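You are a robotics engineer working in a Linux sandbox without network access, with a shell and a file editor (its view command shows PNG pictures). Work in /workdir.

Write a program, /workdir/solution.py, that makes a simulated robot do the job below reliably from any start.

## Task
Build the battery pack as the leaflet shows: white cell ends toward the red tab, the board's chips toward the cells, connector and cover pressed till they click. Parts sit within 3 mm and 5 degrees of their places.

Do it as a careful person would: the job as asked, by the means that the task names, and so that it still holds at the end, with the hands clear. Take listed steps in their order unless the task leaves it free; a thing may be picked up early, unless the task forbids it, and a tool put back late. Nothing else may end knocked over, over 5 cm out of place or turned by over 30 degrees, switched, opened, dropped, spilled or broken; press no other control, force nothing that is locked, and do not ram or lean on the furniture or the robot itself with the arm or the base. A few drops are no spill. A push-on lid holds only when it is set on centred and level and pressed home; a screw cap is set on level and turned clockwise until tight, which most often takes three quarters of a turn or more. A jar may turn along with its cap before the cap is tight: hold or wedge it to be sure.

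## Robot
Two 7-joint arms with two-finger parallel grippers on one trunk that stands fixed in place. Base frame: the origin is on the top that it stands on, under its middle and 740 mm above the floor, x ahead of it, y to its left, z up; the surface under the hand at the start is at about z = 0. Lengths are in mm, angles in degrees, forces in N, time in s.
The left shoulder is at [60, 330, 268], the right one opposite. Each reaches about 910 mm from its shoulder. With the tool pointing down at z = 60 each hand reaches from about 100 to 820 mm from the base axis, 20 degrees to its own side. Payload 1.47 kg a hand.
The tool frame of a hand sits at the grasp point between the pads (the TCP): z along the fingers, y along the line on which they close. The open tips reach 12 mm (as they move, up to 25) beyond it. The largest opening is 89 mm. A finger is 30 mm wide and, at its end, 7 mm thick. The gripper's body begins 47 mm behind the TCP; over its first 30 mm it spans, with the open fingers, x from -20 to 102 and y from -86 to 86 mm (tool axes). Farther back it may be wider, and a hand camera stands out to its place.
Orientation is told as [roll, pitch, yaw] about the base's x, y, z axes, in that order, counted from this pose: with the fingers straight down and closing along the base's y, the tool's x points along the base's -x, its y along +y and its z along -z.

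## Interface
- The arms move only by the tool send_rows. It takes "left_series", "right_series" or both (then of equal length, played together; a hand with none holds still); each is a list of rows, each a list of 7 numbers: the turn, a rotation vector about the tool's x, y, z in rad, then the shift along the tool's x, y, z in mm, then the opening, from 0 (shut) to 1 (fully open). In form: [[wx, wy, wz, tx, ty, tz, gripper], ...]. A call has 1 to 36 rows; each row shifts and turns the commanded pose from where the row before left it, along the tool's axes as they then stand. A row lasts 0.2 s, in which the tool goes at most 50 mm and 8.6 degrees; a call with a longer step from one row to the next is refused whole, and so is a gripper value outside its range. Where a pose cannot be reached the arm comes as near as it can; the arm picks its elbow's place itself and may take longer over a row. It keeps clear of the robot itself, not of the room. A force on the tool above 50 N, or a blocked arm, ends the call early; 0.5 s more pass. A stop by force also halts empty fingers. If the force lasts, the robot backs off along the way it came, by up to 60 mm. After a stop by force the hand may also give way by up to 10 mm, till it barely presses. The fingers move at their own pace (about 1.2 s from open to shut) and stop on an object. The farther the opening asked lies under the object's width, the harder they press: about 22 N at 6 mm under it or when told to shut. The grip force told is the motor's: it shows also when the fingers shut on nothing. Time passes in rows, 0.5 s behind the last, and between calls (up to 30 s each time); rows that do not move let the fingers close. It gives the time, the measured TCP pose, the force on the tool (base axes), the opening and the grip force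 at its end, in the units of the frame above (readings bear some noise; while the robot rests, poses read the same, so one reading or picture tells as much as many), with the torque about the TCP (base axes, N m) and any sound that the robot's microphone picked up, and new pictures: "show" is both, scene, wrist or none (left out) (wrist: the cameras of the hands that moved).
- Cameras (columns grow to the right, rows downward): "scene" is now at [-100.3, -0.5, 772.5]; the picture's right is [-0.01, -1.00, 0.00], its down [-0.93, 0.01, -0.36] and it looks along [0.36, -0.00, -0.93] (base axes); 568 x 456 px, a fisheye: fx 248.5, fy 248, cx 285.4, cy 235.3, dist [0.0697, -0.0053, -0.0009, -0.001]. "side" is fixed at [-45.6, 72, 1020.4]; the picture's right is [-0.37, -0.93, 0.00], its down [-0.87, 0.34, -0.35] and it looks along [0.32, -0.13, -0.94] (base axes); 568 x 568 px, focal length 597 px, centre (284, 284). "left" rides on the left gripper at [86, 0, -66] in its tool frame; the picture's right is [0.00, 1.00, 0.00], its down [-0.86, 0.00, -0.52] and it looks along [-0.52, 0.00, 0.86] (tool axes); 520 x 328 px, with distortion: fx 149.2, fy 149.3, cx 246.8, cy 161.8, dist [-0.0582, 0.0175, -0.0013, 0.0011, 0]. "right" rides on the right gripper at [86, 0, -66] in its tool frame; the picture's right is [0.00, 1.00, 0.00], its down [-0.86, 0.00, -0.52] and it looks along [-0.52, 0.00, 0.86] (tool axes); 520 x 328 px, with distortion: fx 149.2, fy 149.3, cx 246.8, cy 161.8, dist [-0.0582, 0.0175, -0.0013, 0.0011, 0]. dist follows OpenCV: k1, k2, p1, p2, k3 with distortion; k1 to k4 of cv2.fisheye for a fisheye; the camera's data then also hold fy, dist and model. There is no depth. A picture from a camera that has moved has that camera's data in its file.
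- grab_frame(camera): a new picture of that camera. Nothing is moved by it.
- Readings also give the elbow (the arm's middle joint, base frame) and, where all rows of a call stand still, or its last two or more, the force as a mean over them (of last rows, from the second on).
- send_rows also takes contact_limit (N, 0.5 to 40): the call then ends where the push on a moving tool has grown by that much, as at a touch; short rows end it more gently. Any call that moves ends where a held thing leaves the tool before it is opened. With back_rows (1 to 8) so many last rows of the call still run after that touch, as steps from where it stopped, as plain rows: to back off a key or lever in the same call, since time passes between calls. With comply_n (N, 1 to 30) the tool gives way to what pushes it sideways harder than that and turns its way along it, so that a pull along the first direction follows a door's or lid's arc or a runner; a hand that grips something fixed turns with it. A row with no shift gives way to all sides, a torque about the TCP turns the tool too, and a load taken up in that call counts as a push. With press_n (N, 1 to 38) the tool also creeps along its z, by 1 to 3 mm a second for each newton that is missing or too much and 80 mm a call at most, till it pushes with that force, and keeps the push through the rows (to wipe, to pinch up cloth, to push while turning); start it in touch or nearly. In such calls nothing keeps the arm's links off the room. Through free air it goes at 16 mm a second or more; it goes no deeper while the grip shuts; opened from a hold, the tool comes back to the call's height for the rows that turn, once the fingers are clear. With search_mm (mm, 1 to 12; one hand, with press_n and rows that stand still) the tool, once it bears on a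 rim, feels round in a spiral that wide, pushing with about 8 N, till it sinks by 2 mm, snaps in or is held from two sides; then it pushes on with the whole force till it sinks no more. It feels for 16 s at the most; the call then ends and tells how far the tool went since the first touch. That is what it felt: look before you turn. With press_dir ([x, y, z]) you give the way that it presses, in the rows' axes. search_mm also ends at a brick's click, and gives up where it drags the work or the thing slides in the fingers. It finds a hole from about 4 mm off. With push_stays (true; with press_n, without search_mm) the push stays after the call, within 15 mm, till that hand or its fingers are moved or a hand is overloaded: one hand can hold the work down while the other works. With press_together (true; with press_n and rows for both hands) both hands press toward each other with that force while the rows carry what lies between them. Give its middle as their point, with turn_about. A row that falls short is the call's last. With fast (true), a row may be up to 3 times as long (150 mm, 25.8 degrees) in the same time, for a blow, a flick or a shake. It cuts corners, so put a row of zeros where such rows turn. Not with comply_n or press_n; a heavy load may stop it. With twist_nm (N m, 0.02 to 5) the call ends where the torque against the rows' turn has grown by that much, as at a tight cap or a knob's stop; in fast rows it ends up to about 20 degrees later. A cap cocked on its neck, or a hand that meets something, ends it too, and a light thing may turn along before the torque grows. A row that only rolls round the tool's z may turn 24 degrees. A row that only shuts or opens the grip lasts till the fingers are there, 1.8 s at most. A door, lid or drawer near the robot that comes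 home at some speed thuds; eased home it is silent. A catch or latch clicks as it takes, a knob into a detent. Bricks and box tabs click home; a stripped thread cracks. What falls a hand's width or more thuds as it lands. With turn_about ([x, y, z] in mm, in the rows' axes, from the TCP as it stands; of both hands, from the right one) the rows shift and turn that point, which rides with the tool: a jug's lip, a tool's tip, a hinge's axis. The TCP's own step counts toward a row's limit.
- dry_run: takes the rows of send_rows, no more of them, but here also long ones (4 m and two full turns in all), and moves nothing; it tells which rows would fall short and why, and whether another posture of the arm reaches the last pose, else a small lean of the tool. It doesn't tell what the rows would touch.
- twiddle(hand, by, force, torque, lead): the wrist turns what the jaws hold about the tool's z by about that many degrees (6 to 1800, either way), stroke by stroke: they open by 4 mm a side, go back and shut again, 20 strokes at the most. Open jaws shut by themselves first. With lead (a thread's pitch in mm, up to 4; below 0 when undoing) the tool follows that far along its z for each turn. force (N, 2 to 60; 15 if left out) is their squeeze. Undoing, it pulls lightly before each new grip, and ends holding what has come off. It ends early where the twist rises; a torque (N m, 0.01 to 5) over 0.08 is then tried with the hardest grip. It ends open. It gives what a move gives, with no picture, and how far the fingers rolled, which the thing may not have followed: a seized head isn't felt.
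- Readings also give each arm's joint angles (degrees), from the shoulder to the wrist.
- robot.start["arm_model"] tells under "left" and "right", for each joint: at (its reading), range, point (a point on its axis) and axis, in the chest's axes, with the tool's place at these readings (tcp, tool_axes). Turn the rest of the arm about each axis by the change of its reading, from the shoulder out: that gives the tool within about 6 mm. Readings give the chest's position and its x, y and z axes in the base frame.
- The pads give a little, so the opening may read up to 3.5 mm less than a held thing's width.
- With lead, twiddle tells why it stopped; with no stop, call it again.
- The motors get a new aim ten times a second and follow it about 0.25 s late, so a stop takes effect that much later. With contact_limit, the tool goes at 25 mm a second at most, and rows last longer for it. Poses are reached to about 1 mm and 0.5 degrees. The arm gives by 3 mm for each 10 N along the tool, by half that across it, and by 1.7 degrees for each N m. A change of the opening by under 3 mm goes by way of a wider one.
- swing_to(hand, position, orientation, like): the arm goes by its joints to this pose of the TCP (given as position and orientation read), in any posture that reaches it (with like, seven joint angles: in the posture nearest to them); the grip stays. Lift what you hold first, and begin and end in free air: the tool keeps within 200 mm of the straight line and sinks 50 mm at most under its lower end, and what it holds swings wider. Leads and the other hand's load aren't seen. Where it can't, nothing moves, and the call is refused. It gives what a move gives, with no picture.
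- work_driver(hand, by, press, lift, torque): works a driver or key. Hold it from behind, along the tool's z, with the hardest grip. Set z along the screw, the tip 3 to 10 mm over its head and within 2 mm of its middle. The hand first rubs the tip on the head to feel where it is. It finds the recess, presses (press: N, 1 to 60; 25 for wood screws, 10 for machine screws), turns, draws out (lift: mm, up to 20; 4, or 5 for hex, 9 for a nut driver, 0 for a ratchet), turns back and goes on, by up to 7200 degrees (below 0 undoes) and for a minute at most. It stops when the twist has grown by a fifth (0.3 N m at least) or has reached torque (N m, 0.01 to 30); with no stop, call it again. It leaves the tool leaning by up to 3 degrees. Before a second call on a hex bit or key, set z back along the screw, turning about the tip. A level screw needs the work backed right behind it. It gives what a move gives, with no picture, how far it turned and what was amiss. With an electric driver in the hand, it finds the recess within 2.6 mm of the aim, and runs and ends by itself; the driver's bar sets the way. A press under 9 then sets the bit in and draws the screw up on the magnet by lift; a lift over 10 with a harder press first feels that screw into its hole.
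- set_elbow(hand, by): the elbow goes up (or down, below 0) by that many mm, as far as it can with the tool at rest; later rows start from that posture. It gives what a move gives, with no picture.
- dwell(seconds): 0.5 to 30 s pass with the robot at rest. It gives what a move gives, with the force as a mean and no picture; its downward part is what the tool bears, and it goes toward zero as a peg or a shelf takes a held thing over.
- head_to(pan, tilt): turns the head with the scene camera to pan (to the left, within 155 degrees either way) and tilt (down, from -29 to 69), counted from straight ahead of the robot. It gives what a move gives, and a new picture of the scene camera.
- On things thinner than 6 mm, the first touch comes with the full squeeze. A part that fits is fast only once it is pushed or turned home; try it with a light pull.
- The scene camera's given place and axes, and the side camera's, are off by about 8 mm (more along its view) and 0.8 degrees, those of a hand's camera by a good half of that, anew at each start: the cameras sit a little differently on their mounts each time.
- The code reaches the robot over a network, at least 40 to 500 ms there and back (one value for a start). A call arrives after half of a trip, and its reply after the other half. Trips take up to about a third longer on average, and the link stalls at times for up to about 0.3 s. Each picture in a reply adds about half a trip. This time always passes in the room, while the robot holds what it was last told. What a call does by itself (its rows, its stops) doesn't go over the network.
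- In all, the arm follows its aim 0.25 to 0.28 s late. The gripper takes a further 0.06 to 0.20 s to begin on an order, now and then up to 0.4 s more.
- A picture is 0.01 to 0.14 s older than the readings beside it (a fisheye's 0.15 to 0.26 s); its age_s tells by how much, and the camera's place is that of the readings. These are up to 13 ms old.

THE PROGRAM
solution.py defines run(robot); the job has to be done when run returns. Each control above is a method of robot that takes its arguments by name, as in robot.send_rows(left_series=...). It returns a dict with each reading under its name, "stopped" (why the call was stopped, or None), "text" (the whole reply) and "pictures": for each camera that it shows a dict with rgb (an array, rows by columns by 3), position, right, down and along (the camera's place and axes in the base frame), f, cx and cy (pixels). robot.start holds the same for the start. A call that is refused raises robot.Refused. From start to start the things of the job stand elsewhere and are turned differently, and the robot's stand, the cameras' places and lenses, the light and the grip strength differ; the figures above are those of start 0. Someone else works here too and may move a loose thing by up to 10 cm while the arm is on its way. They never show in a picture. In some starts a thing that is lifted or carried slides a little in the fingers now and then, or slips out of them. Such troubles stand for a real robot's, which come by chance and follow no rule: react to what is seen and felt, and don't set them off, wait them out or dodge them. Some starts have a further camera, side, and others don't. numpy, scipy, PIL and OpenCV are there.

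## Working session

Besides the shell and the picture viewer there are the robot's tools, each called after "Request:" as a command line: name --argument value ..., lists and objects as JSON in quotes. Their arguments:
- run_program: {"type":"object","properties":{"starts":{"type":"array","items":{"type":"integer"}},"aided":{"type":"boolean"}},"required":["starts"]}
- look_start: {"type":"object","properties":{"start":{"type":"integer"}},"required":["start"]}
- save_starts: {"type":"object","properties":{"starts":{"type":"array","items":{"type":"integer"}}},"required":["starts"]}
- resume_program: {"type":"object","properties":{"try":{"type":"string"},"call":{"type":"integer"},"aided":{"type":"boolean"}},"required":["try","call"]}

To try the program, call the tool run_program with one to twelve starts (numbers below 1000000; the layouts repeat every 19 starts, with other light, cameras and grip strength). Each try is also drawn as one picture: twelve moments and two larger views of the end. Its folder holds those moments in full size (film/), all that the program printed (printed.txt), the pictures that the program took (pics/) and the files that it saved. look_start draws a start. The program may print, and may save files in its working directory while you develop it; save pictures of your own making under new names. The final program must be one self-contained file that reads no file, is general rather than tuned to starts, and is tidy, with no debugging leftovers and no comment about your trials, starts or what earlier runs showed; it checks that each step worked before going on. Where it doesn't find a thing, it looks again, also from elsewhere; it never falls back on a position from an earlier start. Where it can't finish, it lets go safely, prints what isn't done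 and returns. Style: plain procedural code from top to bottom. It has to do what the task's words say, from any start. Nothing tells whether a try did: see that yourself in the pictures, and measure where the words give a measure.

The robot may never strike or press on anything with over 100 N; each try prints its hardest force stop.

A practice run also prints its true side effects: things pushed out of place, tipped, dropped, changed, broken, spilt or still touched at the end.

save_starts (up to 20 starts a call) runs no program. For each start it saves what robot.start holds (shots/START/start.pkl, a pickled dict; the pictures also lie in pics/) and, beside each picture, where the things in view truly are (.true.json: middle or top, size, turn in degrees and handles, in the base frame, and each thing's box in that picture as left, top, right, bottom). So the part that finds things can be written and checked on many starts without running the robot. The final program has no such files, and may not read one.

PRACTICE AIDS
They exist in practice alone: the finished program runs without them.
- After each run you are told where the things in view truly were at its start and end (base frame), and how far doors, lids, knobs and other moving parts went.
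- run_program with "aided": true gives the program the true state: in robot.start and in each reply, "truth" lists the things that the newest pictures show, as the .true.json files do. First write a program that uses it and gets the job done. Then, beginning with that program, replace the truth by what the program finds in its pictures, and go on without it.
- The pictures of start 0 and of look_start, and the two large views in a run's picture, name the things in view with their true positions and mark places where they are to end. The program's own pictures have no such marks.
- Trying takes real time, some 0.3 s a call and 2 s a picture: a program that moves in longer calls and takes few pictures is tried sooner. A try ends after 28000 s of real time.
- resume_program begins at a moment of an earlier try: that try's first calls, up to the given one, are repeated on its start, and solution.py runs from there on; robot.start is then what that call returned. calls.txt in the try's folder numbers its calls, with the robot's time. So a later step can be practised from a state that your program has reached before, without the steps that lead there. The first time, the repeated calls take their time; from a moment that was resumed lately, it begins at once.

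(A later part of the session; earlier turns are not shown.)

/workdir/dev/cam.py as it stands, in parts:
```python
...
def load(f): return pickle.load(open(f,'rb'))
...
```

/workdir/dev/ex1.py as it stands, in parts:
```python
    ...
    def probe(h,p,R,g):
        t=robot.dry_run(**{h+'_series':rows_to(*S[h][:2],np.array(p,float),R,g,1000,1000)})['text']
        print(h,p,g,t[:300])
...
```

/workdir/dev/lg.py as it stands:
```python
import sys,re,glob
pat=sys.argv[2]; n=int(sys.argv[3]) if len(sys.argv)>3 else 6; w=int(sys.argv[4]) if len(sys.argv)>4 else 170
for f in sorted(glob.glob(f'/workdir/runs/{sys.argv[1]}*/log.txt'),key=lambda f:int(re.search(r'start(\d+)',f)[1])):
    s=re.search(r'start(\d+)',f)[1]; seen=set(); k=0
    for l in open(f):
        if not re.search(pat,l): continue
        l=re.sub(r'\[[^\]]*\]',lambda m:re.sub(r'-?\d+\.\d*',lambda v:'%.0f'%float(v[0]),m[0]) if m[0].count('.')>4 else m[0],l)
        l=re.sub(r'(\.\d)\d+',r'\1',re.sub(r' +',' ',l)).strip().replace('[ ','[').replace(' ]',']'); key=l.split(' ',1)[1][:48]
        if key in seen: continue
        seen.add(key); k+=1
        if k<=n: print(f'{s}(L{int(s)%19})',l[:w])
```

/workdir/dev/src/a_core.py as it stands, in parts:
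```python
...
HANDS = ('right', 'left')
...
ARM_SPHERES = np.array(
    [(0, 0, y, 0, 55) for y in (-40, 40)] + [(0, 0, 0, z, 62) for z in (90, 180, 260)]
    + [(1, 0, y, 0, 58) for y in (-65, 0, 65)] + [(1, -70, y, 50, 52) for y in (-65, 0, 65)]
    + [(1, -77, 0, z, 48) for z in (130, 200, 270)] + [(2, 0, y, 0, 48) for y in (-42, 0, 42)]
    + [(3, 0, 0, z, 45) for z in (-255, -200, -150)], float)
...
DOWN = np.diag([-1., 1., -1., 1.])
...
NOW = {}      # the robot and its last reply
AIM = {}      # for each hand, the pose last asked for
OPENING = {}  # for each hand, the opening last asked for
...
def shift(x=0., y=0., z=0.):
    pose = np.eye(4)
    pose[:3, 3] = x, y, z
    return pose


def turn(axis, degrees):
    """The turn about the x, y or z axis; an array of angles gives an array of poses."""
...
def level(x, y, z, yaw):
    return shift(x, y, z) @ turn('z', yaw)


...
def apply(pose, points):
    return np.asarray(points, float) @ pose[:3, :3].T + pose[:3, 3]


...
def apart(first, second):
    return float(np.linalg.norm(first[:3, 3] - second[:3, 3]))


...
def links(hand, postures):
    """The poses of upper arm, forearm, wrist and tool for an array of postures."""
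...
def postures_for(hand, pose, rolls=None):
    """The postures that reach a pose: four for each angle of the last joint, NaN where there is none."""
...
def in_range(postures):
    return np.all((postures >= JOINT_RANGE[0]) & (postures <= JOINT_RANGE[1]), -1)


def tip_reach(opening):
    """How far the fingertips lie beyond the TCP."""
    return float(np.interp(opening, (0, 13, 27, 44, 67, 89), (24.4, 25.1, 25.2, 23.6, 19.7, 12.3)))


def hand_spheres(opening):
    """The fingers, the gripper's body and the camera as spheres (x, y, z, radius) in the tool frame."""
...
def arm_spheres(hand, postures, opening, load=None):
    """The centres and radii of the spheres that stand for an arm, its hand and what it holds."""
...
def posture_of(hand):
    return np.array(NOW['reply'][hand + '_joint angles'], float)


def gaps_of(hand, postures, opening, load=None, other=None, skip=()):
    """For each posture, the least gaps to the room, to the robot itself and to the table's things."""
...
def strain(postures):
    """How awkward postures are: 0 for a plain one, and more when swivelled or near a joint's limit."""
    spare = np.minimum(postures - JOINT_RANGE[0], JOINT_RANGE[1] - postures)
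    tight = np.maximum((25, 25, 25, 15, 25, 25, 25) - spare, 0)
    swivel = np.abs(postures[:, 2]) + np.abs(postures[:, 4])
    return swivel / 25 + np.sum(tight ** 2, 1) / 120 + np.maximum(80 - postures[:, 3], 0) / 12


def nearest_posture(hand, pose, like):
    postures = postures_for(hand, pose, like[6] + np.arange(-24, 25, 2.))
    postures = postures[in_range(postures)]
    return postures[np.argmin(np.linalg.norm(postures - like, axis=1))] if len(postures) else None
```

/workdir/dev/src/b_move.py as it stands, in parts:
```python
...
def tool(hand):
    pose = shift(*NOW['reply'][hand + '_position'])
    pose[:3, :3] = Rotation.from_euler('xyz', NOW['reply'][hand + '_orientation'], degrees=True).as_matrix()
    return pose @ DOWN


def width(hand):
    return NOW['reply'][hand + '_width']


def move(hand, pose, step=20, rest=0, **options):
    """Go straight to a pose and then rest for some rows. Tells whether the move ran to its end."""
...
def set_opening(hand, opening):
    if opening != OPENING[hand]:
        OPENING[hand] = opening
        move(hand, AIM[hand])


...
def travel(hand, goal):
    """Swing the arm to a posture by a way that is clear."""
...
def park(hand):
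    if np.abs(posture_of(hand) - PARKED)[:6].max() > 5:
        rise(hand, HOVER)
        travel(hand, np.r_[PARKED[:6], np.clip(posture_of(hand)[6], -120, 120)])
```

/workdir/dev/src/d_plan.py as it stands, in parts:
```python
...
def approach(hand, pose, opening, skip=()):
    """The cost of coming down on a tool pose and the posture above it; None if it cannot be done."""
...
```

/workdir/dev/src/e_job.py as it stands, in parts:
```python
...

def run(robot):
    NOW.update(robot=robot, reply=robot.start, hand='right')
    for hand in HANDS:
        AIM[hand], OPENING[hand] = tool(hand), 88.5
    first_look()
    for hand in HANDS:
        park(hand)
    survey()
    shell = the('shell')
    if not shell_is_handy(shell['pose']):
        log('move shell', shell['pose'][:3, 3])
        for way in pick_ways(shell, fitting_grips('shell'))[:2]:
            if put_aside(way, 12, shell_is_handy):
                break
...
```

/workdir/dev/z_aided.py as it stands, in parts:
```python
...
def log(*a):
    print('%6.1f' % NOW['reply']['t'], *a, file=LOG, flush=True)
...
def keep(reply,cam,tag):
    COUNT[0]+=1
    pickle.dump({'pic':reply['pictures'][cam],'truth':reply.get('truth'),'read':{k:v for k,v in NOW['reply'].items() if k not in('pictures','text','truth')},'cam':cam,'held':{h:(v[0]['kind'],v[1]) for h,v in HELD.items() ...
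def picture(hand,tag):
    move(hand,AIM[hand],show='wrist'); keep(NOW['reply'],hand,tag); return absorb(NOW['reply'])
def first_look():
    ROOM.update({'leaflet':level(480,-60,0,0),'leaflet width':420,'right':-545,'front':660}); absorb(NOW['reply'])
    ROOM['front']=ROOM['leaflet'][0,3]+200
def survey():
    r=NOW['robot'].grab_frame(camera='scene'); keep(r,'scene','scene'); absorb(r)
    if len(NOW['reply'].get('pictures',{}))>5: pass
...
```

```bash
cd /workdir/dev; export OMP_NUM_THREADS=1
cat > ex7.py <<'E'

def run(robot):
    NOW.update(robot=robot, reply=robot.start, hand='right')
    for hand in HANDS: AIM[hand], OPENING[hand] = tool(hand), 88.5
    first_look()
    for hand in HANDS: park(hand)
    survey(); rng=np.random.default_rng(int(abs(robot.start['left_position'][0]*10+robot.start['right_wrist_force'][0]*1000+robot.start['left_wrist_force'][1]*70000)))
    out=[]; h='left'; n=0
    while n<110:
        k=rng.integers(3); c=np.array([(60,330),(0,0),(60,-330)][k],float)
        a=rng.uniform(*[(-150,100),(-70,110),(10,120)][k]); u=np.array([math.cos(math.radians(a)),math.sin(math.radians(a)),0])
        R=turn('z',rng.uniform(0,360))@turn('y',rng.choice([0,0,0,25,-25,40,-40]))@DOWN; z=rng.uniform(55,80); op=rng.choice([16,28,80])
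        q=None
        for r in range(110,260,10):
            P=shift(*c,z)@shift(*(u*r))@R; f=approach(h,P,op)
            if f and f[0]<14 and gaps_of(h,f[1],op)[0,1]>45: q=f[1]; break
        if q is None: continue
        n+=1
        try: set_opening(h,op); travel(h,q)
        except Setback:
            out.append(('refused',k,op,q,None,'')); park(h); continue
        move(h,P)
        if apart(tool(h),P)>3: out.append(('start',k,op,posture_of(h),None,NOW['reply']['text'])); continue
        for j in range(9):
            move(h,shift(*(-u*10))@AIM[h],step=5)
            if apart(tool(h),shift(*(-u*10*(j+1)))@P)>3: break
        out.append(('blocked' if j<8 else 'free',k,op,posture_of(h),q,extra(NOW['reply'])))
        pickle.dump(out,open('probe.pkl','wb'))
        move(h,shift(*(u*5))@AIM[h]); AIM[h]=tool(h) if apart(tool(h),AIM[h])>3 else AIM[h]; move(h,P)
        log('back',apart(tool(h),P))
def extra(r):
    t=r['text'].split('\n'); i=[k for k,l in enumerate(t) if l.startswith('head pan')][0]
    return ' | '.join(l for l in t[i+1:] if not l.startswith(('truth',)))[:400]
E
cat > ex8.py <<'E'

def run(robot):
    NOW.update(robot=robot, reply=robot.start, hand='right')
    for hand in HANDS: AIM[hand], OPENING[hand] = tool(hand), 88.5
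    first_look()
    for hand in HANDS: park(hand)
    survey()
    # thing frame: x length, z = top edge, y = normal; A comes along the normal, B from the top edge
    for name,across,along,opA,opB,dB in (('plate',90,0,40,16,23),('board',0,40,18,16,23),('conn',90,0,36,20,25)):
        best=None
        gA0=turn('x',-90)@turn('z',across)@shift(x=0)@shift(z=tip_reach(opA)-1.2)@DOWN
        for fa,fb,sg,yaw,roll in itertools.product((0,180),(0,180),(1,-1),(0,180),(45,30,60)):
            gA=shift(x=sg*along)@turn('x',-90)@turn('z',across+fa)@shift(z=tip_reach(opA)-1.2)@DOWN; gB=turn('z',fb)@shift(z=dB)@DOWN
            T=level(340,0,130,yaw)@turn('x',roll)
            A,B=('left','right') if yaw==0 else ('right','left')
            OPENING[A],OPENING[B]=opA,opB
            qs=[]
            for h,g in((A,gA),(B,gB)):
                Q=postures_for(h,T@g); Q=Q[in_range(Q)]
                if len(Q): qs.append(Q[np.argmin(strain(Q))])
            if len(qs)<2: continue
            pa,ra=arm_spheres(A,qs[0],opA); pb,rb=arm_spheres(B,qs[1],opB)
            gap=(np.linalg.norm(pa[0][ra>11,None]-pb[0][rb>11],axis=-1)-ra[ra>11,None]-rb[rb>11]).min()
            c=strain(np.array(qs)).sum()-min(gap,40)/3
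            if best is None or c<best[0]: best=(c,gap,A,B,qs,T@gA,T@gB,(fa,fb,sg,yaw,roll))
        c,gap,A,B,qs,PA,PB,info=best; log(name,c,gap,info,A,qs)
        OPENING[A]=OPENING[B]=88; set_opening(A,opA); set_opening(B,opB)
        travel(A,qs[0]); q=nearest_posture(B,PB@shift(z=-70),qs[1]); travel(B,q)
        for d in (50,40,30,20,10,0):
            move(B,PB@shift(z=-d),step=5,contact_limit=5); log('  ',d,apart(tool(B),PB@shift(z=-d)),NOW['reply'][B+'_wrist_force'],extra(NOW['reply']))
        move(B,AIM[B],show='both'); keep(NOW['reply'],B,name+'B'); keep(NOW['reply'],'scene',name+'S'); picture(A,name+'A')
        set_opening(B,0); set_opening(A,opA+10); log('  opened',width(A),width(B),extra(NOW['reply'])); move(A,PA@shift(z=-60),step=5); log('  ',apart(tool(A),PA@shift(z=-60)))
        park(A); park(B)
def extra(r):
    t=r['text'].split('\n'); i=[k for k,l in enumerate(t) if l.startswith('head pan')][0]
    return ' | '.join(l for l in t[i+1:] if not l.startswith(('truth',)))[:400]
E
python3 - <<'E'
a=open('ex7.py').read().replace('def run(','def run7('); b=open('ex8.py').read().replace('def run(','def run8(')
open('ex9.py','w').write(a+b+'''
def run(robot):
    try: run8(robot)
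    except Setback as e: log('X',e)
    run7b(robot)
'''+a.replace('def run7(','def run7b(').replace("NOW.update(robot=robot, reply=robot.start, hand='right')","pass").replace("for hand in HANDS: AIM[hand], OPENING[hand] = tool(hand), 88.5\n    first_look()","pass"))
E
./mk.sh src/a_core.py src/b_move.py src/d_plan.py src/e_job.py z_aided.py ex9.py; timeout 100 python3 mock.py 8 2>&1 | tail -5; head -3 ../tmp/mock/8/log.txt | cut -c1-250
```

```text
                                                                                                                           ~~~~~^^^^^^^^^^^^^^
  File "solution.py", line 900, in extra
    t=r['text'].split('\n'); i=[k for k,l in enumerate(t) if l.startswith('head pan')][0]
      ~^^^^^^^^
KeyError: 'text'
   3.6 plate -7.311950136229823 65.21288884881248 (180, 180, 1, 0, 60) left [array([ 34.6, -11.3,   8.6, 149.2,  50.8,  30.3,  91.1]), array([-68.2,  58.8,  87.9, 163.5,  -0.7,  -2.3,   9.7])]
```

Request:
run_program --starts '[27,46,65]' --aided true

```text
start 27: the program ran to its end; ended at 2104 s after 1308 calls; force stops 0; side effects: pressed on wallx- with the arm or base; picture: runs/013_start27/film.png
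truly, at the start (base frame, mm): battery shell middle [318.0, -9.0, 6.0], turned -86.0 degrees; battery cell middle [202.0, 217.0, 9.0], turned 79.0 degrees; battery cell middle [398.0, 392.0, 9.0], turned -96.0 degrees; battery cell middle [440.0, 209.0, 9.0], turned -106.0 degrees; battery cell middle [111.0, 72.0, 9.0], turned -38.0 degrees; battery cell middle [503.0, 349.0, 9.0], turned -35.0 degrees; battery cell middle [201.0, -75.0, 9.0], turned -5.0 degrees; contact plate middle [332.0, -237.0, 13.0], turned -109.0 degrees; contact plate middle [319.0, -274.0, 13.0], turned -109.0 degrees; contact plate middle [306.0, -312.0, 13.0], turned -109.0 degrees; contact plate middle [293.0, -350.0, 13.0], turned -109.0 degrees; protection board middle [374.0, -314.0, 13.0], turned -109.0 degrees; connector block middle [208.0, -242.0, 8.0], turned -60.0 degrees; battery cover middle [418.0, 9.0, 10.0], turned -86.0 degrees; leaflet middle [570.0, -61.0, 133.0], turned -91.0 degrees; slotted plate holder middle [336.0, -301.0, 5.0], turned -109.0 degrees
truly, at the end (base frame, mm): battery shell middle [306.0, -7.0, 6.0], turned -91.0 degrees; battery cell middle [202.0, 217.0, 9.0], turned 79.0 degrees; battery cell middle [398.0, 392.0, 9.0], turned -96.0 degrees; battery cell middle [429.0, 174.0, 9.0], turned -106.0 degrees; battery cell middle [111.0, 72.0, 9.0], turned -38.0 degrees; battery cell middle [503.0, 350.0, 9.0], turned -35.0 degrees; battery cell middle [201.0, -75.0, 9.0], turned -5.0 degrees; contact plate middle [332.0, -237.0, 13.0], turned -109.0 degrees; contact plate middle [319.0, -274.0, 13.0], turned -109.0 degrees; contact plate middle [306.0, -312.0, 13.0], turned -109.0 degrees; contact plate middle [293.0, -350.0, 13.0], turned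 -109.0 degrees; protection board middle [374.0, -314.0, 13.0], turned -109.0 degrees; connector block middle [208.0, -242.0, 8.0], turned -60.0 degrees; battery cover middle [394.0, 17.0, 10.0], turned -100.0 degrees; ribbed cell holder middle [320.0, 252.0, 4.0], turned -90.0 degrees; leaflet middle [542.0, 75.0, 142.0], turned -98.0 degrees

start 46: the program crashed; ended at 1742 s after 1109 calls; force stops 1, the hardest at 50 N; side effects: none; picture: runs/013_start46/film.png
truly, at the start (base frame, mm): battery shell middle [318.0, -9.0, 6.0], turned -86.0 degrees; battery cell middle [202.0, 217.0, 9.0], turned 79.0 degrees; battery cell middle [398.0, 392.0, 9.0], turned -96.0 degrees; battery cell middle [440.0, 209.0, 9.0], turned -106.0 degrees; battery cell middle [111.0, 72.0, 9.0], turned -38.0 degrees; battery cell middle [503.0, 349.0, 9.0], turned -35.0 degrees; battery cell middle [201.0, -75.0, 9.0], turned -5.0 degrees; contact plate middle [332.0, -237.0, 13.0], turned -109.0 degrees; contact plate middle [319.0, -274.0, 13.0], turned -109.0 degrees; contact plate middle [306.0, -312.0, 13.0], turned -109.0 degrees; contact plate middle [293.0, -350.0, 13.0], turned -109.0 degrees; protection board middle [374.0, -314.0, 13.0], turned -109.0 degrees; connector block middle [208.0, -242.0, 8.0], turned -60.0 degrees; battery cover middle [418.0, 9.0, 10.0], turned -86.0 degrees; leaflet middle [570.0, -61.0, 133.0], turned -91.0 degrees; slotted plate holder middle [336.0, -301.0, 5.0], turned -109.0 degrees
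truly, at the end (base frame, mm): battery shell middle [318.0, -9.0, 6.0], turned -86.0 degrees; battery cell middle [202.0, 217.0, 9.0], turned 79.0 degrees; battery cell middle [398.0, 392.0, 9.0], turned -96.0 degrees; battery cell middle [440.0, 209.0, 9.0], turned -106.0 degrees; battery cell middle [111.0, 72.0, 9.0], turned -38.0 degrees; battery cell middle [503.0, 349.0, 9.0], turned -35.0 degrees; battery cell middle [201.0, -75.0, 9.0], turned -5.0 degrees; contact plate middle [332.0, -237.0, 13.0], turned -109.0 degrees; contact plate middle [319.0, -274.0, 13.0], turned -109.0 degrees; contact plate middle [306.0, -312.0, 13.0], turned -109.0 degrees; contact plate middle [293.0, -350.0, 13.0], turned -109.0 degrees; protection board middle [374.0, -314.0, 13.0], turned -109.0 degrees; connector block middle [208.0, -242.0, 8.0], turned -60.0 degrees; battery cover middle [418.0, 9.0, 10.0], turned -86.0 degrees; ribbed cell holder middle [320.0, 252.0, 4.0], turned -90.0 degrees
Traceback (most recent call last):
  File "solution.py", line 887, in run7b
    try: set_opening(h,op); travel(h,q)
                            ~~~~~~^^^^^
  File "solution.py", line 793, in travel
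    try: _travel(hand,goal)
         ~~~~~~~^^^^^^^^^^^
  File "solution.py", line 399, in travel
    raise Setback(f'the {hand} arm finds no way')
<run_path>.Setback: the left arm finds no way

During handling of the above exception, another exception occurred:

Traceback (most recent call last):
  File "solution.py", line 869, in run
    run7b(robot)
    ~~~~~^^^^^^^
  File "solution.py", line 889, in run7b
    out.append(('refused',k,op,q,None,'')); park(h); continue
                                            ~~~~^^^
  File "solution.py", line 405, in park
    travel(hand, np.r_[PARKED[:6], np.clip(posture_of(hand)[6], -120, 120)])
    ~~~~~~^^^^^^^^^^^^^^^^^^^^^^^^^^^^^^^^^^^^^^^^^^^^^^^^^^^^^^^^^^^^^^^^^^
  File "solution.py", line 793, in travel
    try: _travel(hand,goal)
         ~~~~~~~^^^^^^^^^^^
  File "solution.py", line 399, in travel
    raise Setback(f'the {hand} arm finds no way')
<run_path>.Setback: the left arm finds no way

start 65: the program ran to its end; ended at 1971 s after 1316 calls; force stops 0; side effects: pressed on wallx- with the arm or base; picture: runs/013_start65/film.png
truly, at the start (base frame, mm): battery shell middle [318.0, -9.0, 6.0], turned -86.0 degrees; battery cell middle [202.0, 216.0, 9.0], turned 79.0 degrees; battery cell middle [398.0, 392.0, 9.0], turned -96.0 degrees; battery cell middle [440.0, 209.0, 9.0], turned -106.0 degrees; battery cell middle [111.0, 72.0, 9.0], turned -38.0 degrees; battery cell middle [503.0, 349.0, 9.0], turned -35.0 degrees; battery cell middle [201.0, -75.0, 9.0], turned -5.0 degrees; contact plate middle [332.0, -237.0, 13.0], turned -109.0 degrees; contact plate middle [319.0, -274.0, 13.0], turned -109.0 degrees; contact plate middle [306.0, -312.0, 13.0], turned -109.0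 degrees; contact plate middle [293.0, -350.0, 13.0], turned -109.0 degrees; protection board middle [374.0, -315.0, 13.0], turned -109.0 degrees; connector block middle [208.0, -242.0, 8.0], turned -60.0 degrees; battery cover middle [418.0, 9.0, 10.0], turned -86.0 degrees; slotted plate holder middle [336.0, -302.0, 5.0], turned -109.0 degrees; leaflet middle [570.0, -61.0, 133.0], turned -91.0 degrees
truly, at the end (base frame, mm): battery shell middle [257.0, 11.0, 6.0], turned -108.0 degrees; battery cell middle [202.0, 216.0, 9.0], turned 79.0 degrees; battery cell middle [398.0, 392.0, 9.0], turned -96.0 degrees; battery cell middle [434.0, 211.0, 9.0], turned -107.0 degrees; battery cell middle [111.0, 72.0, 9.0], turned -38.0 degrees; battery cell middle [503.0, 349.0, 9.0], turned -35.0 degrees; battery cell middle [162.0, -54.0, 9.0], turned -6.0 degrees; contact plate middle [332.0, -237.0, 13.0], turned -109.0 degrees; contact plate middle [319.0, -274.0, 13.0], turned -109.0 degrees; contact plate middle [306.0, -312.0, 13.0], turned -109.0 degrees; contact plate middle [293.0, -350.0, 13.0], turned -109.0 degrees; protection board middle [374.0, -315.0, 13.0], turned -109.0 degrees; connector block middle [244.0, -155.0, 8.0], turned -70.0 degrees; battery cover middle [339.0, 37.0, 10.0], turned -110.0 degrees; ribbed cell holder middle [320.0, 252.0, 4.0], turned -90.0 degrees; slotted plate holder middle [336.0, -302.0, 5.0], turned -109.0 degrees
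```

```bash
cd /workdir/runs; sed 's/  */ /g' 013_start27/log.txt | grep -v "swing off" | head -32 | cut -c1-230; python3 ../dev/lg.py 013 "STOP|REFUSED|stopped" 5 200
```

```text
 4.6 plate -7.311950136229823 65.21288884881248 (180, 180, 1, 0, 60) left [array([ 34.6, -11.3, 8.6, 149.2, 50.8, 30.3, 91.1]), array([-68.2, 58.8, 87.9, 163.5, -0.7, -2.3, 9.7])]
 21.9 no travel right [-85.9 50.5 98.5 160.6 -7.6 13.6 3.6] [-92.2 61.3 99.3 166.6 -3.6 15.5 11.7] [-100. 81.7 124.5 -128.9 85.9 151.5]
 21.9 X the right arm was stopped on its way: stopped (right hand): the arm was blocked (forearm on something outside); the commanded pose is now the measured one
 47.6 move err 10.1 d 10 [ 11.5 76.1 89.7 127.9 -51. 110.1 -133.3] [ 11.4 76.1 89.7 127.9 -51. 110.1 -133.3]
 50.1 back 0.5153912229235013
 75.7 back 1.2067034877573475
 90.2 move err 3.7 d 10 [ 73.9 -9.5 13.4 161.9 67.9 18.7 -101.7] [ 74.6 -9.7 14.2 162.1 68.7 18.3 -101.2]
 91.1 move err 4.2 d 5 [ 74.6 -9.7 14.2 162.1 68.7 18.3 -101.2] [ 73.9 -9.3 13.6 161.8 68. 18.7 -101.7]
 92.7 back 0.570355320817354
 103.9 move err 9.2 d 10 [ 55.4 -48.7 -53.7 173.2 130.6 -53. -37.5] [ 55.6 -48.6 -53.5 173.2 130.8 -52.9 -37.3]
 106.0 back 0.43676638527181916
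 122.9 move err 2.6 d 10 [ 20.9 67.3 79.8 104.2 -69.9 75.5 -149. ] [ 22.5 67.4 79.5 102.9 -69.8 75.7 -148.7]
 123.9 move err 12.6 d 10 [ 22.5 67.4 79.5 102.9 -69.8 75.7 -148.7] [ 22.5 67.4 79.5 103. -69.8 75.6 -148.7]
 126.0 back 0.2927544600977134
 145.1 move err 6.3 d 10 [ 51.6 -39.6 -49.4 171.1 137.7 -45.9 -83.1] [ 51.1 -40.4 -48.4 171.9 138. -46.2 -82.7]
 147.3 back 0.9615065033649436
 160.4 move err 0.5 d 10 [ 0.5 -29.1 56. 162.3 -142.3 -41.4 -138.9] [ 12.7 -24.2 46.9 162.7 -150.8 -37.8 -128.5]
 165.7 move err 8.2 d 10 [ 29.1 -26.3 31.5 167.6 -157.4 -37.2 -122.2] [ 29.2 -26.7 31.3 167.9 -157.4 -37.3 -122.3]
 167.8 back 1.2238216054714202
 179.4 move err 6.4 d 10 [ 18.5 -20.7 42.6 164.4 -154.5 -33.8 -120.5] [ 19. -21.2 41.8 165. -154.3 -34. -121.1]
 181.5 back 0.8289569707878295
 204.9 move err 3.1 d 10 [ -1.7 12.7 17.3 169.2 133.1 -41.8 5.4] [ -0.7 12.5 18.6 169.5 135.3 -41.8 5.7]
 206.0 move err 3.4 d 5 [ -0.7 12.5 18.6 169.5 135.3 -41.8 5.7] [ -1.5 12.6 17.7 169.2 133.9 -41.8 5.3]
 207.5 back 0.9808451742913289
 227.6 move err 10.7 d 10 [ 33.3 32.9 48.1 123.7 -4.2 21. -59.7] [ 33.3 32.9 48.1 123.8 -4.2 20.9 -59.7]
 230.2 back 0.8566865061758774
 245.5 move err 4.0 d 10 [ 46.2 -44.9 -54.8 173.7 129.8 -48.7 -45.8] [ 45.5 -45.7 -53.4 174.6 130.4 -49. -45.4]
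 246.5 move err 4.3 d 5 [ 45.5 -45.7 -53.4 174.6 130.4 -49. -45.4] [ 46.1 -44.9 -54.9 173.7 129.8 -48.8 -46. ]
 247.8 back 0.8478849324722207
 263.7 move err 6.9 d 10 [ 69.7 53.3 -1. 68.8 34.3 83.3 -133.7] [ 69.9 53.5 -0.8 68.4 34.3 83.2 -133.4]
 266.0 back 0.76149799622554
 294.4 back 1.1318171463645983
27(L8) 21.9 swing off 10.7 [-92 61 99 167 -4 16 12] [-86 50 98 161 -8 14 4] stopped (right hand): the arm was blocked (forearm on something outside); the commanded pose is now the measured one
27(L8) 21.9 X the right arm was stopped on its way: stopped (right hand): the arm was blocked (forearm on something outside); the commanded pose is now the measured one
27(L8) 330.7 REFUSED swing_to it found no way there; nothing moved [-124 -36 56 165 -137 -46 90] [-36 -50 75 162 -118 -57 39]
46(L8) 16.6 swing off 20.3 [-73 37 78 141 -9 33 -25] [-68 24 72 130 -10 39 -46] stopped (right hand): the force on the tool passed its limit at 50 N (the readings are from after the stop); the commanded pose
46(L8) 16.6 X the right arm was stopped on its way: stopped (right hand): the force on the tool passed its limit at 50 N (the readings are from after the stop); the commanded pose is now the measured one
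46(L8) 131.9 REFUSED swing_to it found no way there; nothing moved [-66 -35 55 165 -139 -45 104] [-11 3 42 134 -69 -7 19]
65(L8) 19.9 swing off 10.6 [-92 61 99 167 -4 16 12] [-85 51 93 156 -0 22 16] stopped (right hand): the arm was blocked (forearm on something outside); the commanded pose is now the measured one
65(L8) 19.9 X the right arm was stopped on its way: stopped (right hand): the arm was blocked (forearm on something outside); the commanded pose is now the measured one
65(L8) 56.9 REFUSED swing_to it found no way there; nothing moved [-78 -36 56 165 -137 -46 133] [-88 -37 19 166 -72 -44 70]
```

View /workdir/runs/013_start65/film.png

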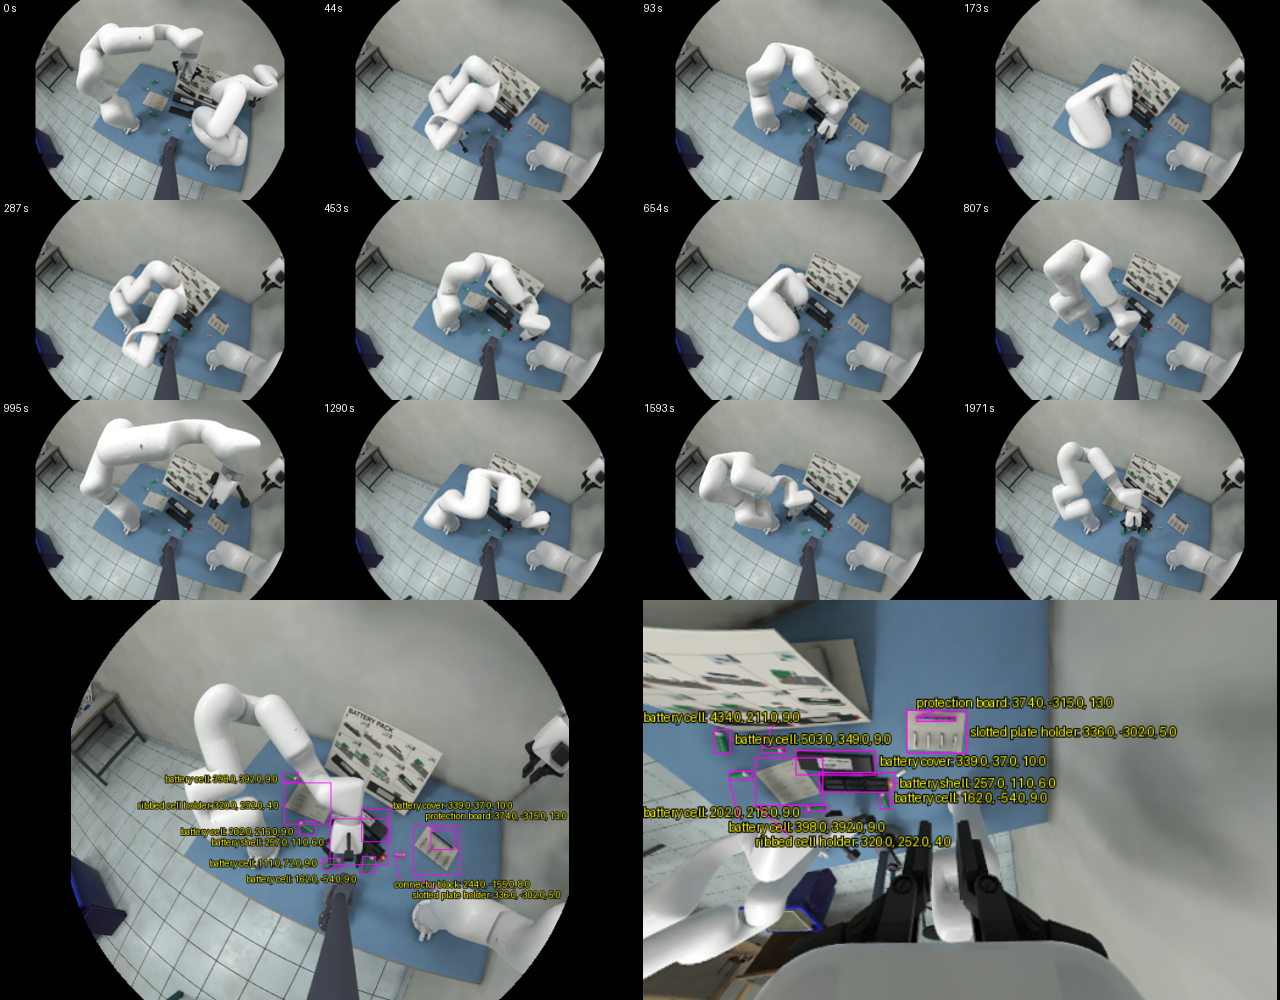

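```bash
cd /workdir/dev; export OMP_NUM_THREADS=1
cat > pa.py <<'E'
import pickle,collections
exec(open('src/a_core.py').read())
np.set_printoptions(linewidth=200,precision=0,suppress=True)
D=sum([pickle.load(open(f'../runs/013_start{s}/probe.pkl','rb')) for s in(27,46,65)],[])
print(collections.Counter((d[0],int(d[1])) for d in D)); print(collections.Counter(d[5][:150] if d[0]!='start' else '' for d in D).most_common(4))
def parts(q,op):
    P,r=arm_spheres('left',q,op); P=P[0]; x,y,z=P.T
    out={}
    for n,g in(('own',np.hypot(np.hypot(x-60,y-330),np.maximum(z-268,0))-r),('oth',np.hypot(np.hypot(x-60,y+330),np.maximum(z-268,0))-r),('trunk',np.hypot(x,y)-r)):
        g=g.copy(); g[:11]=999; i=np.argmin(g); out[n]=(g[i],i,z[i])
    return out
if __name__=='__main__':
  for k,n in enumerate(('own','trunk','oth')):
    by=collections.defaultdict(list)
    for st,kk,op,q,q0,t in D:
        if kk==k and st=='blocked' and in_range(q+np.sign(70-q)*0) and q[3]<173.5:
            g,i,z=parts(q,op)[n]; by[int(i)].append(int(g))
    print(n); [print('  ',i,(np.vstack([ARM_SPHERES,np.c_[np.full(len(hand_spheres(28)),3),hand_spheres(28)]]))[i],sorted(v)) for i,v in sorted(by.items())]
E
python3 pa.py
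```

```text
Counter({('blocked', 0): 112, ('blocked', 2): 74, ('free', 1): 46, ('blocked', 1): 41, ('refused', 0): 24, ('refused', 1): 9, ('free', 2): 5, ('free', 0): 1})
[('hardest press of base, trunk or arm so far: 297 N | stops so far: 1', 98), ('hardest press of base, trunk or arm so far: 430 N | stops so far: 1', 97), ('stops so far: 1, the hardest at 50 N', 84), ('', 33)]
own
   18 [   3.    0.    0. -200.   45.] [80, 82]
   19 [   3.    0.    0. -150.   45.] [86]
   21 [  3. -14.  20.  24.   2.] [74]
   37 [ 3. 14. 20. 24.  2.] [85]
   40 [  3. -14. -16.  24.   2.] [69, 70]
   41 [  3. -14. -20.  24.   2.] [69, 80, 81, 85]
   64 [  3.   0.  45. -62.  20.] [60, 64, 66, 71, 71, 71, 75]
   65 [  3.   0. -45. -62.  20.] [64, 66, 66, 70, 70, 72, 75, 75]
   66 [   3.    0.  -22. -105.   38.] [55, 61, 71, 71, 72, 72, 73, 77, 82]
   67 [   3.    0.   22. -105.   38.] [56, 61]
   68 [  3.  80. -20. -72.  25.] [58, 59, 65, 71]
   69 [  3.  80.  20. -72.  25.] [41, 45, 46, 47, 50, 54, 59, 59, 59, 62, 68]
trunk
   16 [ 2.  0. 42.  0. 48.] [20]
   19 [   3.    0.    0. -150.   45.] [32, 35]
   21 [  3. -14.  20.  24.   2.] [36]
   37 [ 3. 14. 20. 24.  2.] [44]
   41 [  3. -14. -20.  24.   2.] [42, 47]
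   60 [  3.  -7.  26. -17.  10.] [53]
   64 [  3.   0.  45. -62.  20.] [15, 19, 19, 21, 28, 30]
   65 [  3.   0. -45. -62.  20.] [10, 20, 21, 26, 29, 34]
   66 [   3.    0.  -22. -105.   38.] [8, 15, 26, 30, 36]
   67 [   3.    0.   22. -105.   38.] [10, 18, 21, 21, 27, 29]
   68 [  3.  80. -20. -72.  25.] [9, 11, 23, 30, 36, 112]
   69 [  3.  80.  20. -72.  25.] [25, 25, 29, 39]
oth
   14 [  2.   0. -42.   0.  48.] [80]
   18 [   3.    0.    0. -200.   45.] [59]
   19 [   3.    0.    0. -150.   45.] [95, 125]
   21 [  3. -14.  20.  24.   2.] [75, 75, 78, 82, 84]
   40 [  3. -14. -16.  24.   2.] [82]
   41 [  3. -14. -20.  24.   2.] [72, 82]
   43 [  3. -14. -25.   3.   2.] [81]
   60 [  3.  -7.  26. -17.  10.] [74]
   64 [  3.   0.  45. -62.  20.] [65, 67, 69, 69, 70, 70, 75, 75, 77, 94, 94, 95]
   65 [  3.   0. -45. -62.  20.] [63, 65, 68, 69, 71, 72, 72, 73, 78, 89]
   66 [   3.    0.  -22. -105.   38.] [57, 62, 63, 69, 75, 76, 82, 92, 104]
   67 [   3.    0.   22. -105.   38.] [59, 69, 74, 96, 99, 110]
   68 [  3.  80. -20. -72.  25.] [37, 41, 42, 46, 49, 50, 53, 56, 58, 65, 66, 69, 71, 72]
   69 [  3.  80.  20. -72.  25.] [55, 56, 56, 57, 62, 64, 71, 71, 72]
```

```bash
cd /workdir/dev; export OMP_NUM_THREADS=1
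cat > pb.py <<'E'
exec(open('pa.py').read().split("if __name__")[0].replace('print(','(lambda *a:0)('))
import re
def selfgap(q,op):
    P,r=arm_spheres('left',q,op); P=P[0]; d=np.linalg.norm(P[:,None]-P,axis=-1)-r[:,None]-r
    a=d[17+2:,:5]; b=d[20:,5:14]; c=d[14:17,:5]
    x,y,z=P.T; col=np.hypot(np.hypot(x-60,y-330),np.maximum(z-268,0))-r-62
    return np.array([a.min(),b.min(),c.min(),col[5:11].min(),col[11:].min()])
L=[]
for s in(27,46,65):
    for l in open(f'../runs/013_start{s}/log.txt'):
        if 'REFUSED' in l: L.append([np.array(v.split(),float) for v in re.findall(r'\[([^\]]*)\]',l)])
seen=set()
for g,q in L:
    k=tuple((g/8).round())
    if k in seen: continue
    seen.add(k)
    if len(seen)%3==0: print(g,selfgap(g,80),'from',q,np.min([selfgap(v,80) for v in np.linspace(q,g,12)],0))
print(len(L))
ok=np.array([np.r_[d[4],selfgap(d[4],d[2])] for d in D if d[4] is not None]); print('ok min',ok.min(0),'max',ok.max(0))
print(np.array([d[3] for d in D if d[0]=='refused'])[::3])
E
python3 pb.py
```

```text
[-122.  -55.   68.  165. -120.  -62.  -18.] [ 63.  91.  82. 178.  48.] from [-68. -50.  32. 166. -58. -56. -15.] [ 63.  91.  76. 178.  48.]
[ -99.  -36.   56.  165. -137.  -46.   98.] [ 49. 106.  87. 178.  53.] from [ -68.  -28.   93.  137. -104.  -31.   48.] [ 49. 106.  87. 178.  53.]
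[ 43.  -5.  68. 167. 101. -44.  -3.] [107. 111.  66. 177.  54.] from [ 16. -25.   2. 171.  37. -20.   2.] [107. 111.  57. 172.  50.]
[  12.  -50.   55.  162. -135.  -61.   48.] [ 37.  91. 103. 178.  34.] from [ -10.  -29.   45.  149. -130.  -41.   11.] [ 37.  91. 103. 178.  34.]
[ -92.  -36.   56.  165. -137.  -46.   95.] [ 49. 106.  87. 178.  52.] from [-45. -30.  28. 130. -69.  33.  69.] [ 49. 106.  87. 178.  52.]
[ -15.  -56.   59.  161. -130.  -67.   20.] [ 40.  86. 104. 178.  36.] from [-12. -44.  50. 147. -94. -15.  44.] [ 40.  86. 104. 178.  36.]
[ -66.  -35.   55.  165. -139.  -45.  104.] [ 49. 107.  89. 178.  53.] from [-11.   3.  42. 134. -69.  -7.  19.] [ 49. 107.  89. 178.  53.]
[ 76. -58. -30. 123. -49. -76.  -3.] [282.  75. 257. 178. 241.] from [  73.  -50.  -16.  109. -105.  -80.    4.] [235.  69. 257. 178. 241.]
[ 69. -60. -41. 134. -10. -72.   8.] [298.  81. 242. 178. 217.] from [  73.  -50.  -16.  109. -105.  -80.    4.] [235.  69. 242. 178. 217.]
[109. -34.  25. 163. -37.  31. 121.] [204. 139. 101. 178.  97.] from [114. -26.  31. 173. -20.  57. 143.] [ 82. 134.  57. 168.  34.]
[-103.  -32.   44.  169. -142.  -36.   87.] [ 40. 115.  70. 175.  34.] from [ -99.  -27.   31.  168. -129.  -32.   74.] [ 40. 115.  70. 175.  34.]
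[ 98. -37.  25. 129.  69.  27. 114.] [360. 139. 233. 178. 228.] from [130. -14.  31. 167. 135. -24. 114.] [ 77. 124.  77. 178.  52.]
[103. -42.  16. 142.  89.  26. 131.] [302. 141. 186. 178. 187.] from [130. -14.  31. 167. 135. -24. 114.] [ 77. 124.  77. 178.  52.]
[ -68.  -44.   55.  174. -129.  -62.  118.] [  7.  90.  39. 168.  17.] from [-88. -37.  19. 166. -72. -44.  70.] [  7.  90.  39. 168.  17.]
[ -65.  -36.   56.  165. -137.  -46.  119.] [ 49. 106.  87. 178.  53.] from [  6.  -2.  28. 133. -63.  11.  75.] [ 49. 106.  87. 178.  53.]
[-134.  -48.   54.  161. -136.  -60.   69.] [ 43.  92. 105. 178.  49.] from [-71. -27.  42. 148. -95. -34.  28.] [ 43.  92. 105. 178.  49.]
[ -62.  -43.   49.  162. -141.  -56.   86.] [ 37.  96. 104. 178.  48.] from [ -38.  -13.   40.  161. -131.  -31.   76.] [ 37.  96. 104. 178.  48.]
[   6.  -45.   62.  165. -128.  -53.  137.] [ 55. 100.  82. 178.  60.] from [-32. -38.  46. 171. -60.  -2. 133.] [ 55. 100.  49. 171.  42.]
[ -44.  -43.   49.  162. -141.  -56.  129.] [ 45.  96. 104. 178.  53.] from [ -41.  -50.   67.  143. -136.  -57.  105.] [ 45.  95. 104. 178.  53.]
[   5.  -55.   46.  158. -141.  -63.   82.] [ 43.  89. 124. 178.  59.] from [  62.    7.    1.  154. -145.  -38.   26.] [ 43.  89. 124. 178.  50.]
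[  17.  -43.   49.  162. -142.  -56.  101.] [ 42.  96. 104. 178.  52.] from [   7.  -65.   55.  166. -117.  -41.  104.] [ 42.  96.  73. 178.  52.]
108
ok min [-149.  -80. -115.   41. -150.  -64. -155.   45.   70.   49.  166.   45.] max [144.  86.  99. 175. 147. 125. 149. 420. 147. 303. 178. 339.]
[[-124.  -36.   56.  165. -137.  -46.   90.]
 [ -33.   35.   91.  168.    0.   -8.  -64.]
 [ -14.  -55.   67.  165. -121.  -62.   29.]
 [ 105.   24.  -36.  142.  -59.  -36. -143.]
 [ -66.  -35.   55.  165. -139.  -45.  104.]
 [ 154.  -38.  -30.  174.  -26.   43. -123.]
 [-121.  -36.   56.  165. -137.  -46.   88.]
 [  69.  -37.   56.  165. -137.  -47.  130.]
 [ 123.  -20.   -0.  163.    0.   62.    0.]
 [ -99.  -36.   56.  165. -137.  -46.  118.]
 [  41.  -34.   44.  174.  -10.   57.  134.]]
```

```bash
cd /workdir/dev; export OMP_NUM_THREADS=1
cat > pc.py <<'E'
exec(open('pa.py').read().split("if __name__")[0].replace('print(','(lambda *a:0)('))
C=np.array([(60,330),(0,0),(60,-330)],float)
B=[d for d in D if d[0]=='blocked' and d[3][3]<173.5 and in_range(d[3])]; F=[d for d in D if d[0]=='free']
def sph(p,op):
    tip,half=tip_reach(op),op/2
    s=[(x,side*(half+y),tip-z,1.5) for side in(1,-1) for x in(-13.5,13.5) for y,z in((1.5,1.5),(5.5,1.5),(11,22))]
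    s+=[(0,side*(half*p[0]+p[1]),p[2],p[3]) for side in(1,-1)]+[(0,y*p[4],-105,p[5]) for y in(1,-1)]+[(p[6],y*p[7],p[8],p[9]) for y in(1,-1)]+[(0,0,z,p[10]) for z in(-150,-200,-255)]
    return np.array(s)
def gap(p,d):
    s=sph(p,d[2]); T=links('left',d[3])[0]; P=np.vstack([apply(T[3],s[:,:3]),apply(T[2],ARM_SPHERES[14:17,1:4]),apply(T[1],ARM_SPHERES[11:14,1:4])]); r=np.r_[s[:,3],[p[11]]*6]; k=d[1]
    h=np.hypot(*(P[:,:2]-C[k]).T); top=p[14] if k==1 else 268
    return (np.hypot(h,np.maximum(P[:,2]-top,0))-r-(p[13] if k==1 else p[12])).min()
p0=np.array([.67,36,-62,20,22,38,80,20,-72,25,45,48,76,40,200.]); sd=np.array([.3,10,10,8,10,10,15,10,15,10,6,8,10,10,150])
def res(p): return np.r_[[gap(p,d)/3 for d in B],[min(gap(p,d),0)/3 for d in F],(p-p0)/sd]
r=least_squares(res,p0,loss='cauchy',x_scale=sd); p=r.x; np.set_printoptions(precision=1); print(p)
for k in range(3): print(k,np.sort([round(gap(p,d)) for d in B if d[1]==k])[::2])
print(np.sort([round(gap(p,d)) for d in F])[:15])
for d in B:
    if gap(p,d)>14: print(d[1],d[2],d[3].round(),round(gap(p,d)))
E
python3 pc.py
```

```text
[  0.8  31.1 -50.1   9.6   0.   44.7  92.   15.2 -61.3 -11.6  43.1  47.3  81.6  34.3 149.3]
0 [-15 -12 -11  -8  -8  -7  -6  -5  -2  -1  -1   0   0   0   1   1   2   2   2   3   3   3   4   4   4   5]
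1 [ -9  -6  -3  -3  -2  -1  -1  -1   0   2   3   3   4   6   9  11  12  13  16  20 101]
2 [-20  -9  -8  -7  -7  -6  -6  -4  -4  -3  -3  -3  -2  -2  -2  -1   0   0   0   1   1   1   2   2   2   3   3   3   7  10  15  16  21  23  24  27  44]
[-15  -8  -7  -4  -3  -1  -1  -1  -1  -1   0   0   1   2   3]
1 16 [  75.  -10.   14.  162.   69.   18. -101.] 14
2 80 [  22.   67.   80.  103.  -70.   76. -149.] 16
1 28 [ 94.   7.  43. 155. 126. -38. -32.] 18
2 28 [  43.   33.   43.  109.  -29.   50. -141.] 21
1 16 [  90.  -13.  -24.  167.   58.   42. -141.] 16
2 80 [ 85.  24.  -5. 121. -43.  28.  94.] 24
2 28 [ 79.  24.   2. 111.  -1.  45. -90.] 23
2 80 [ 72.  31.   4. 103.  -2.  46. -71.] 15
1 16 [  37.   10.   27.  150. -140.  -32. -136.] 20
2 80 [ 80.  27.   2. 111.  -1.  43. 110.] 21
2 28 [  34.   36.   54.  113.  -38.   50. -143.] 32
1 16 [  30.   72.   76.   91.  -50.  110. -146.] 101
2 28 [ 83.  23.  -3. 120. -42.  30.  94.] 44
2 80 [ 47.  35.  39. 106. -28.  49. 157.] 15
2 28 [ 74.  35.   1.  98.  -1.  47. -70.] 16
2 28 [ 79.  22.   4. 114.  -2.  43.  78.] 27
1 28 [ 56.  15. -15. 164. -90. -44.   2.] 20
2 16 [ 68.  26.  14. 112.  -9.  44.  97.] 24
2 28 [  75.   46.   -2.   77.    1.   58. -110.] 16
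2 80 [ 81.  31.  -6. 109. -74.  20. 103.] 27
2 80 [  17.   57.   80.  116.  -62.   68. -150.] 44
```

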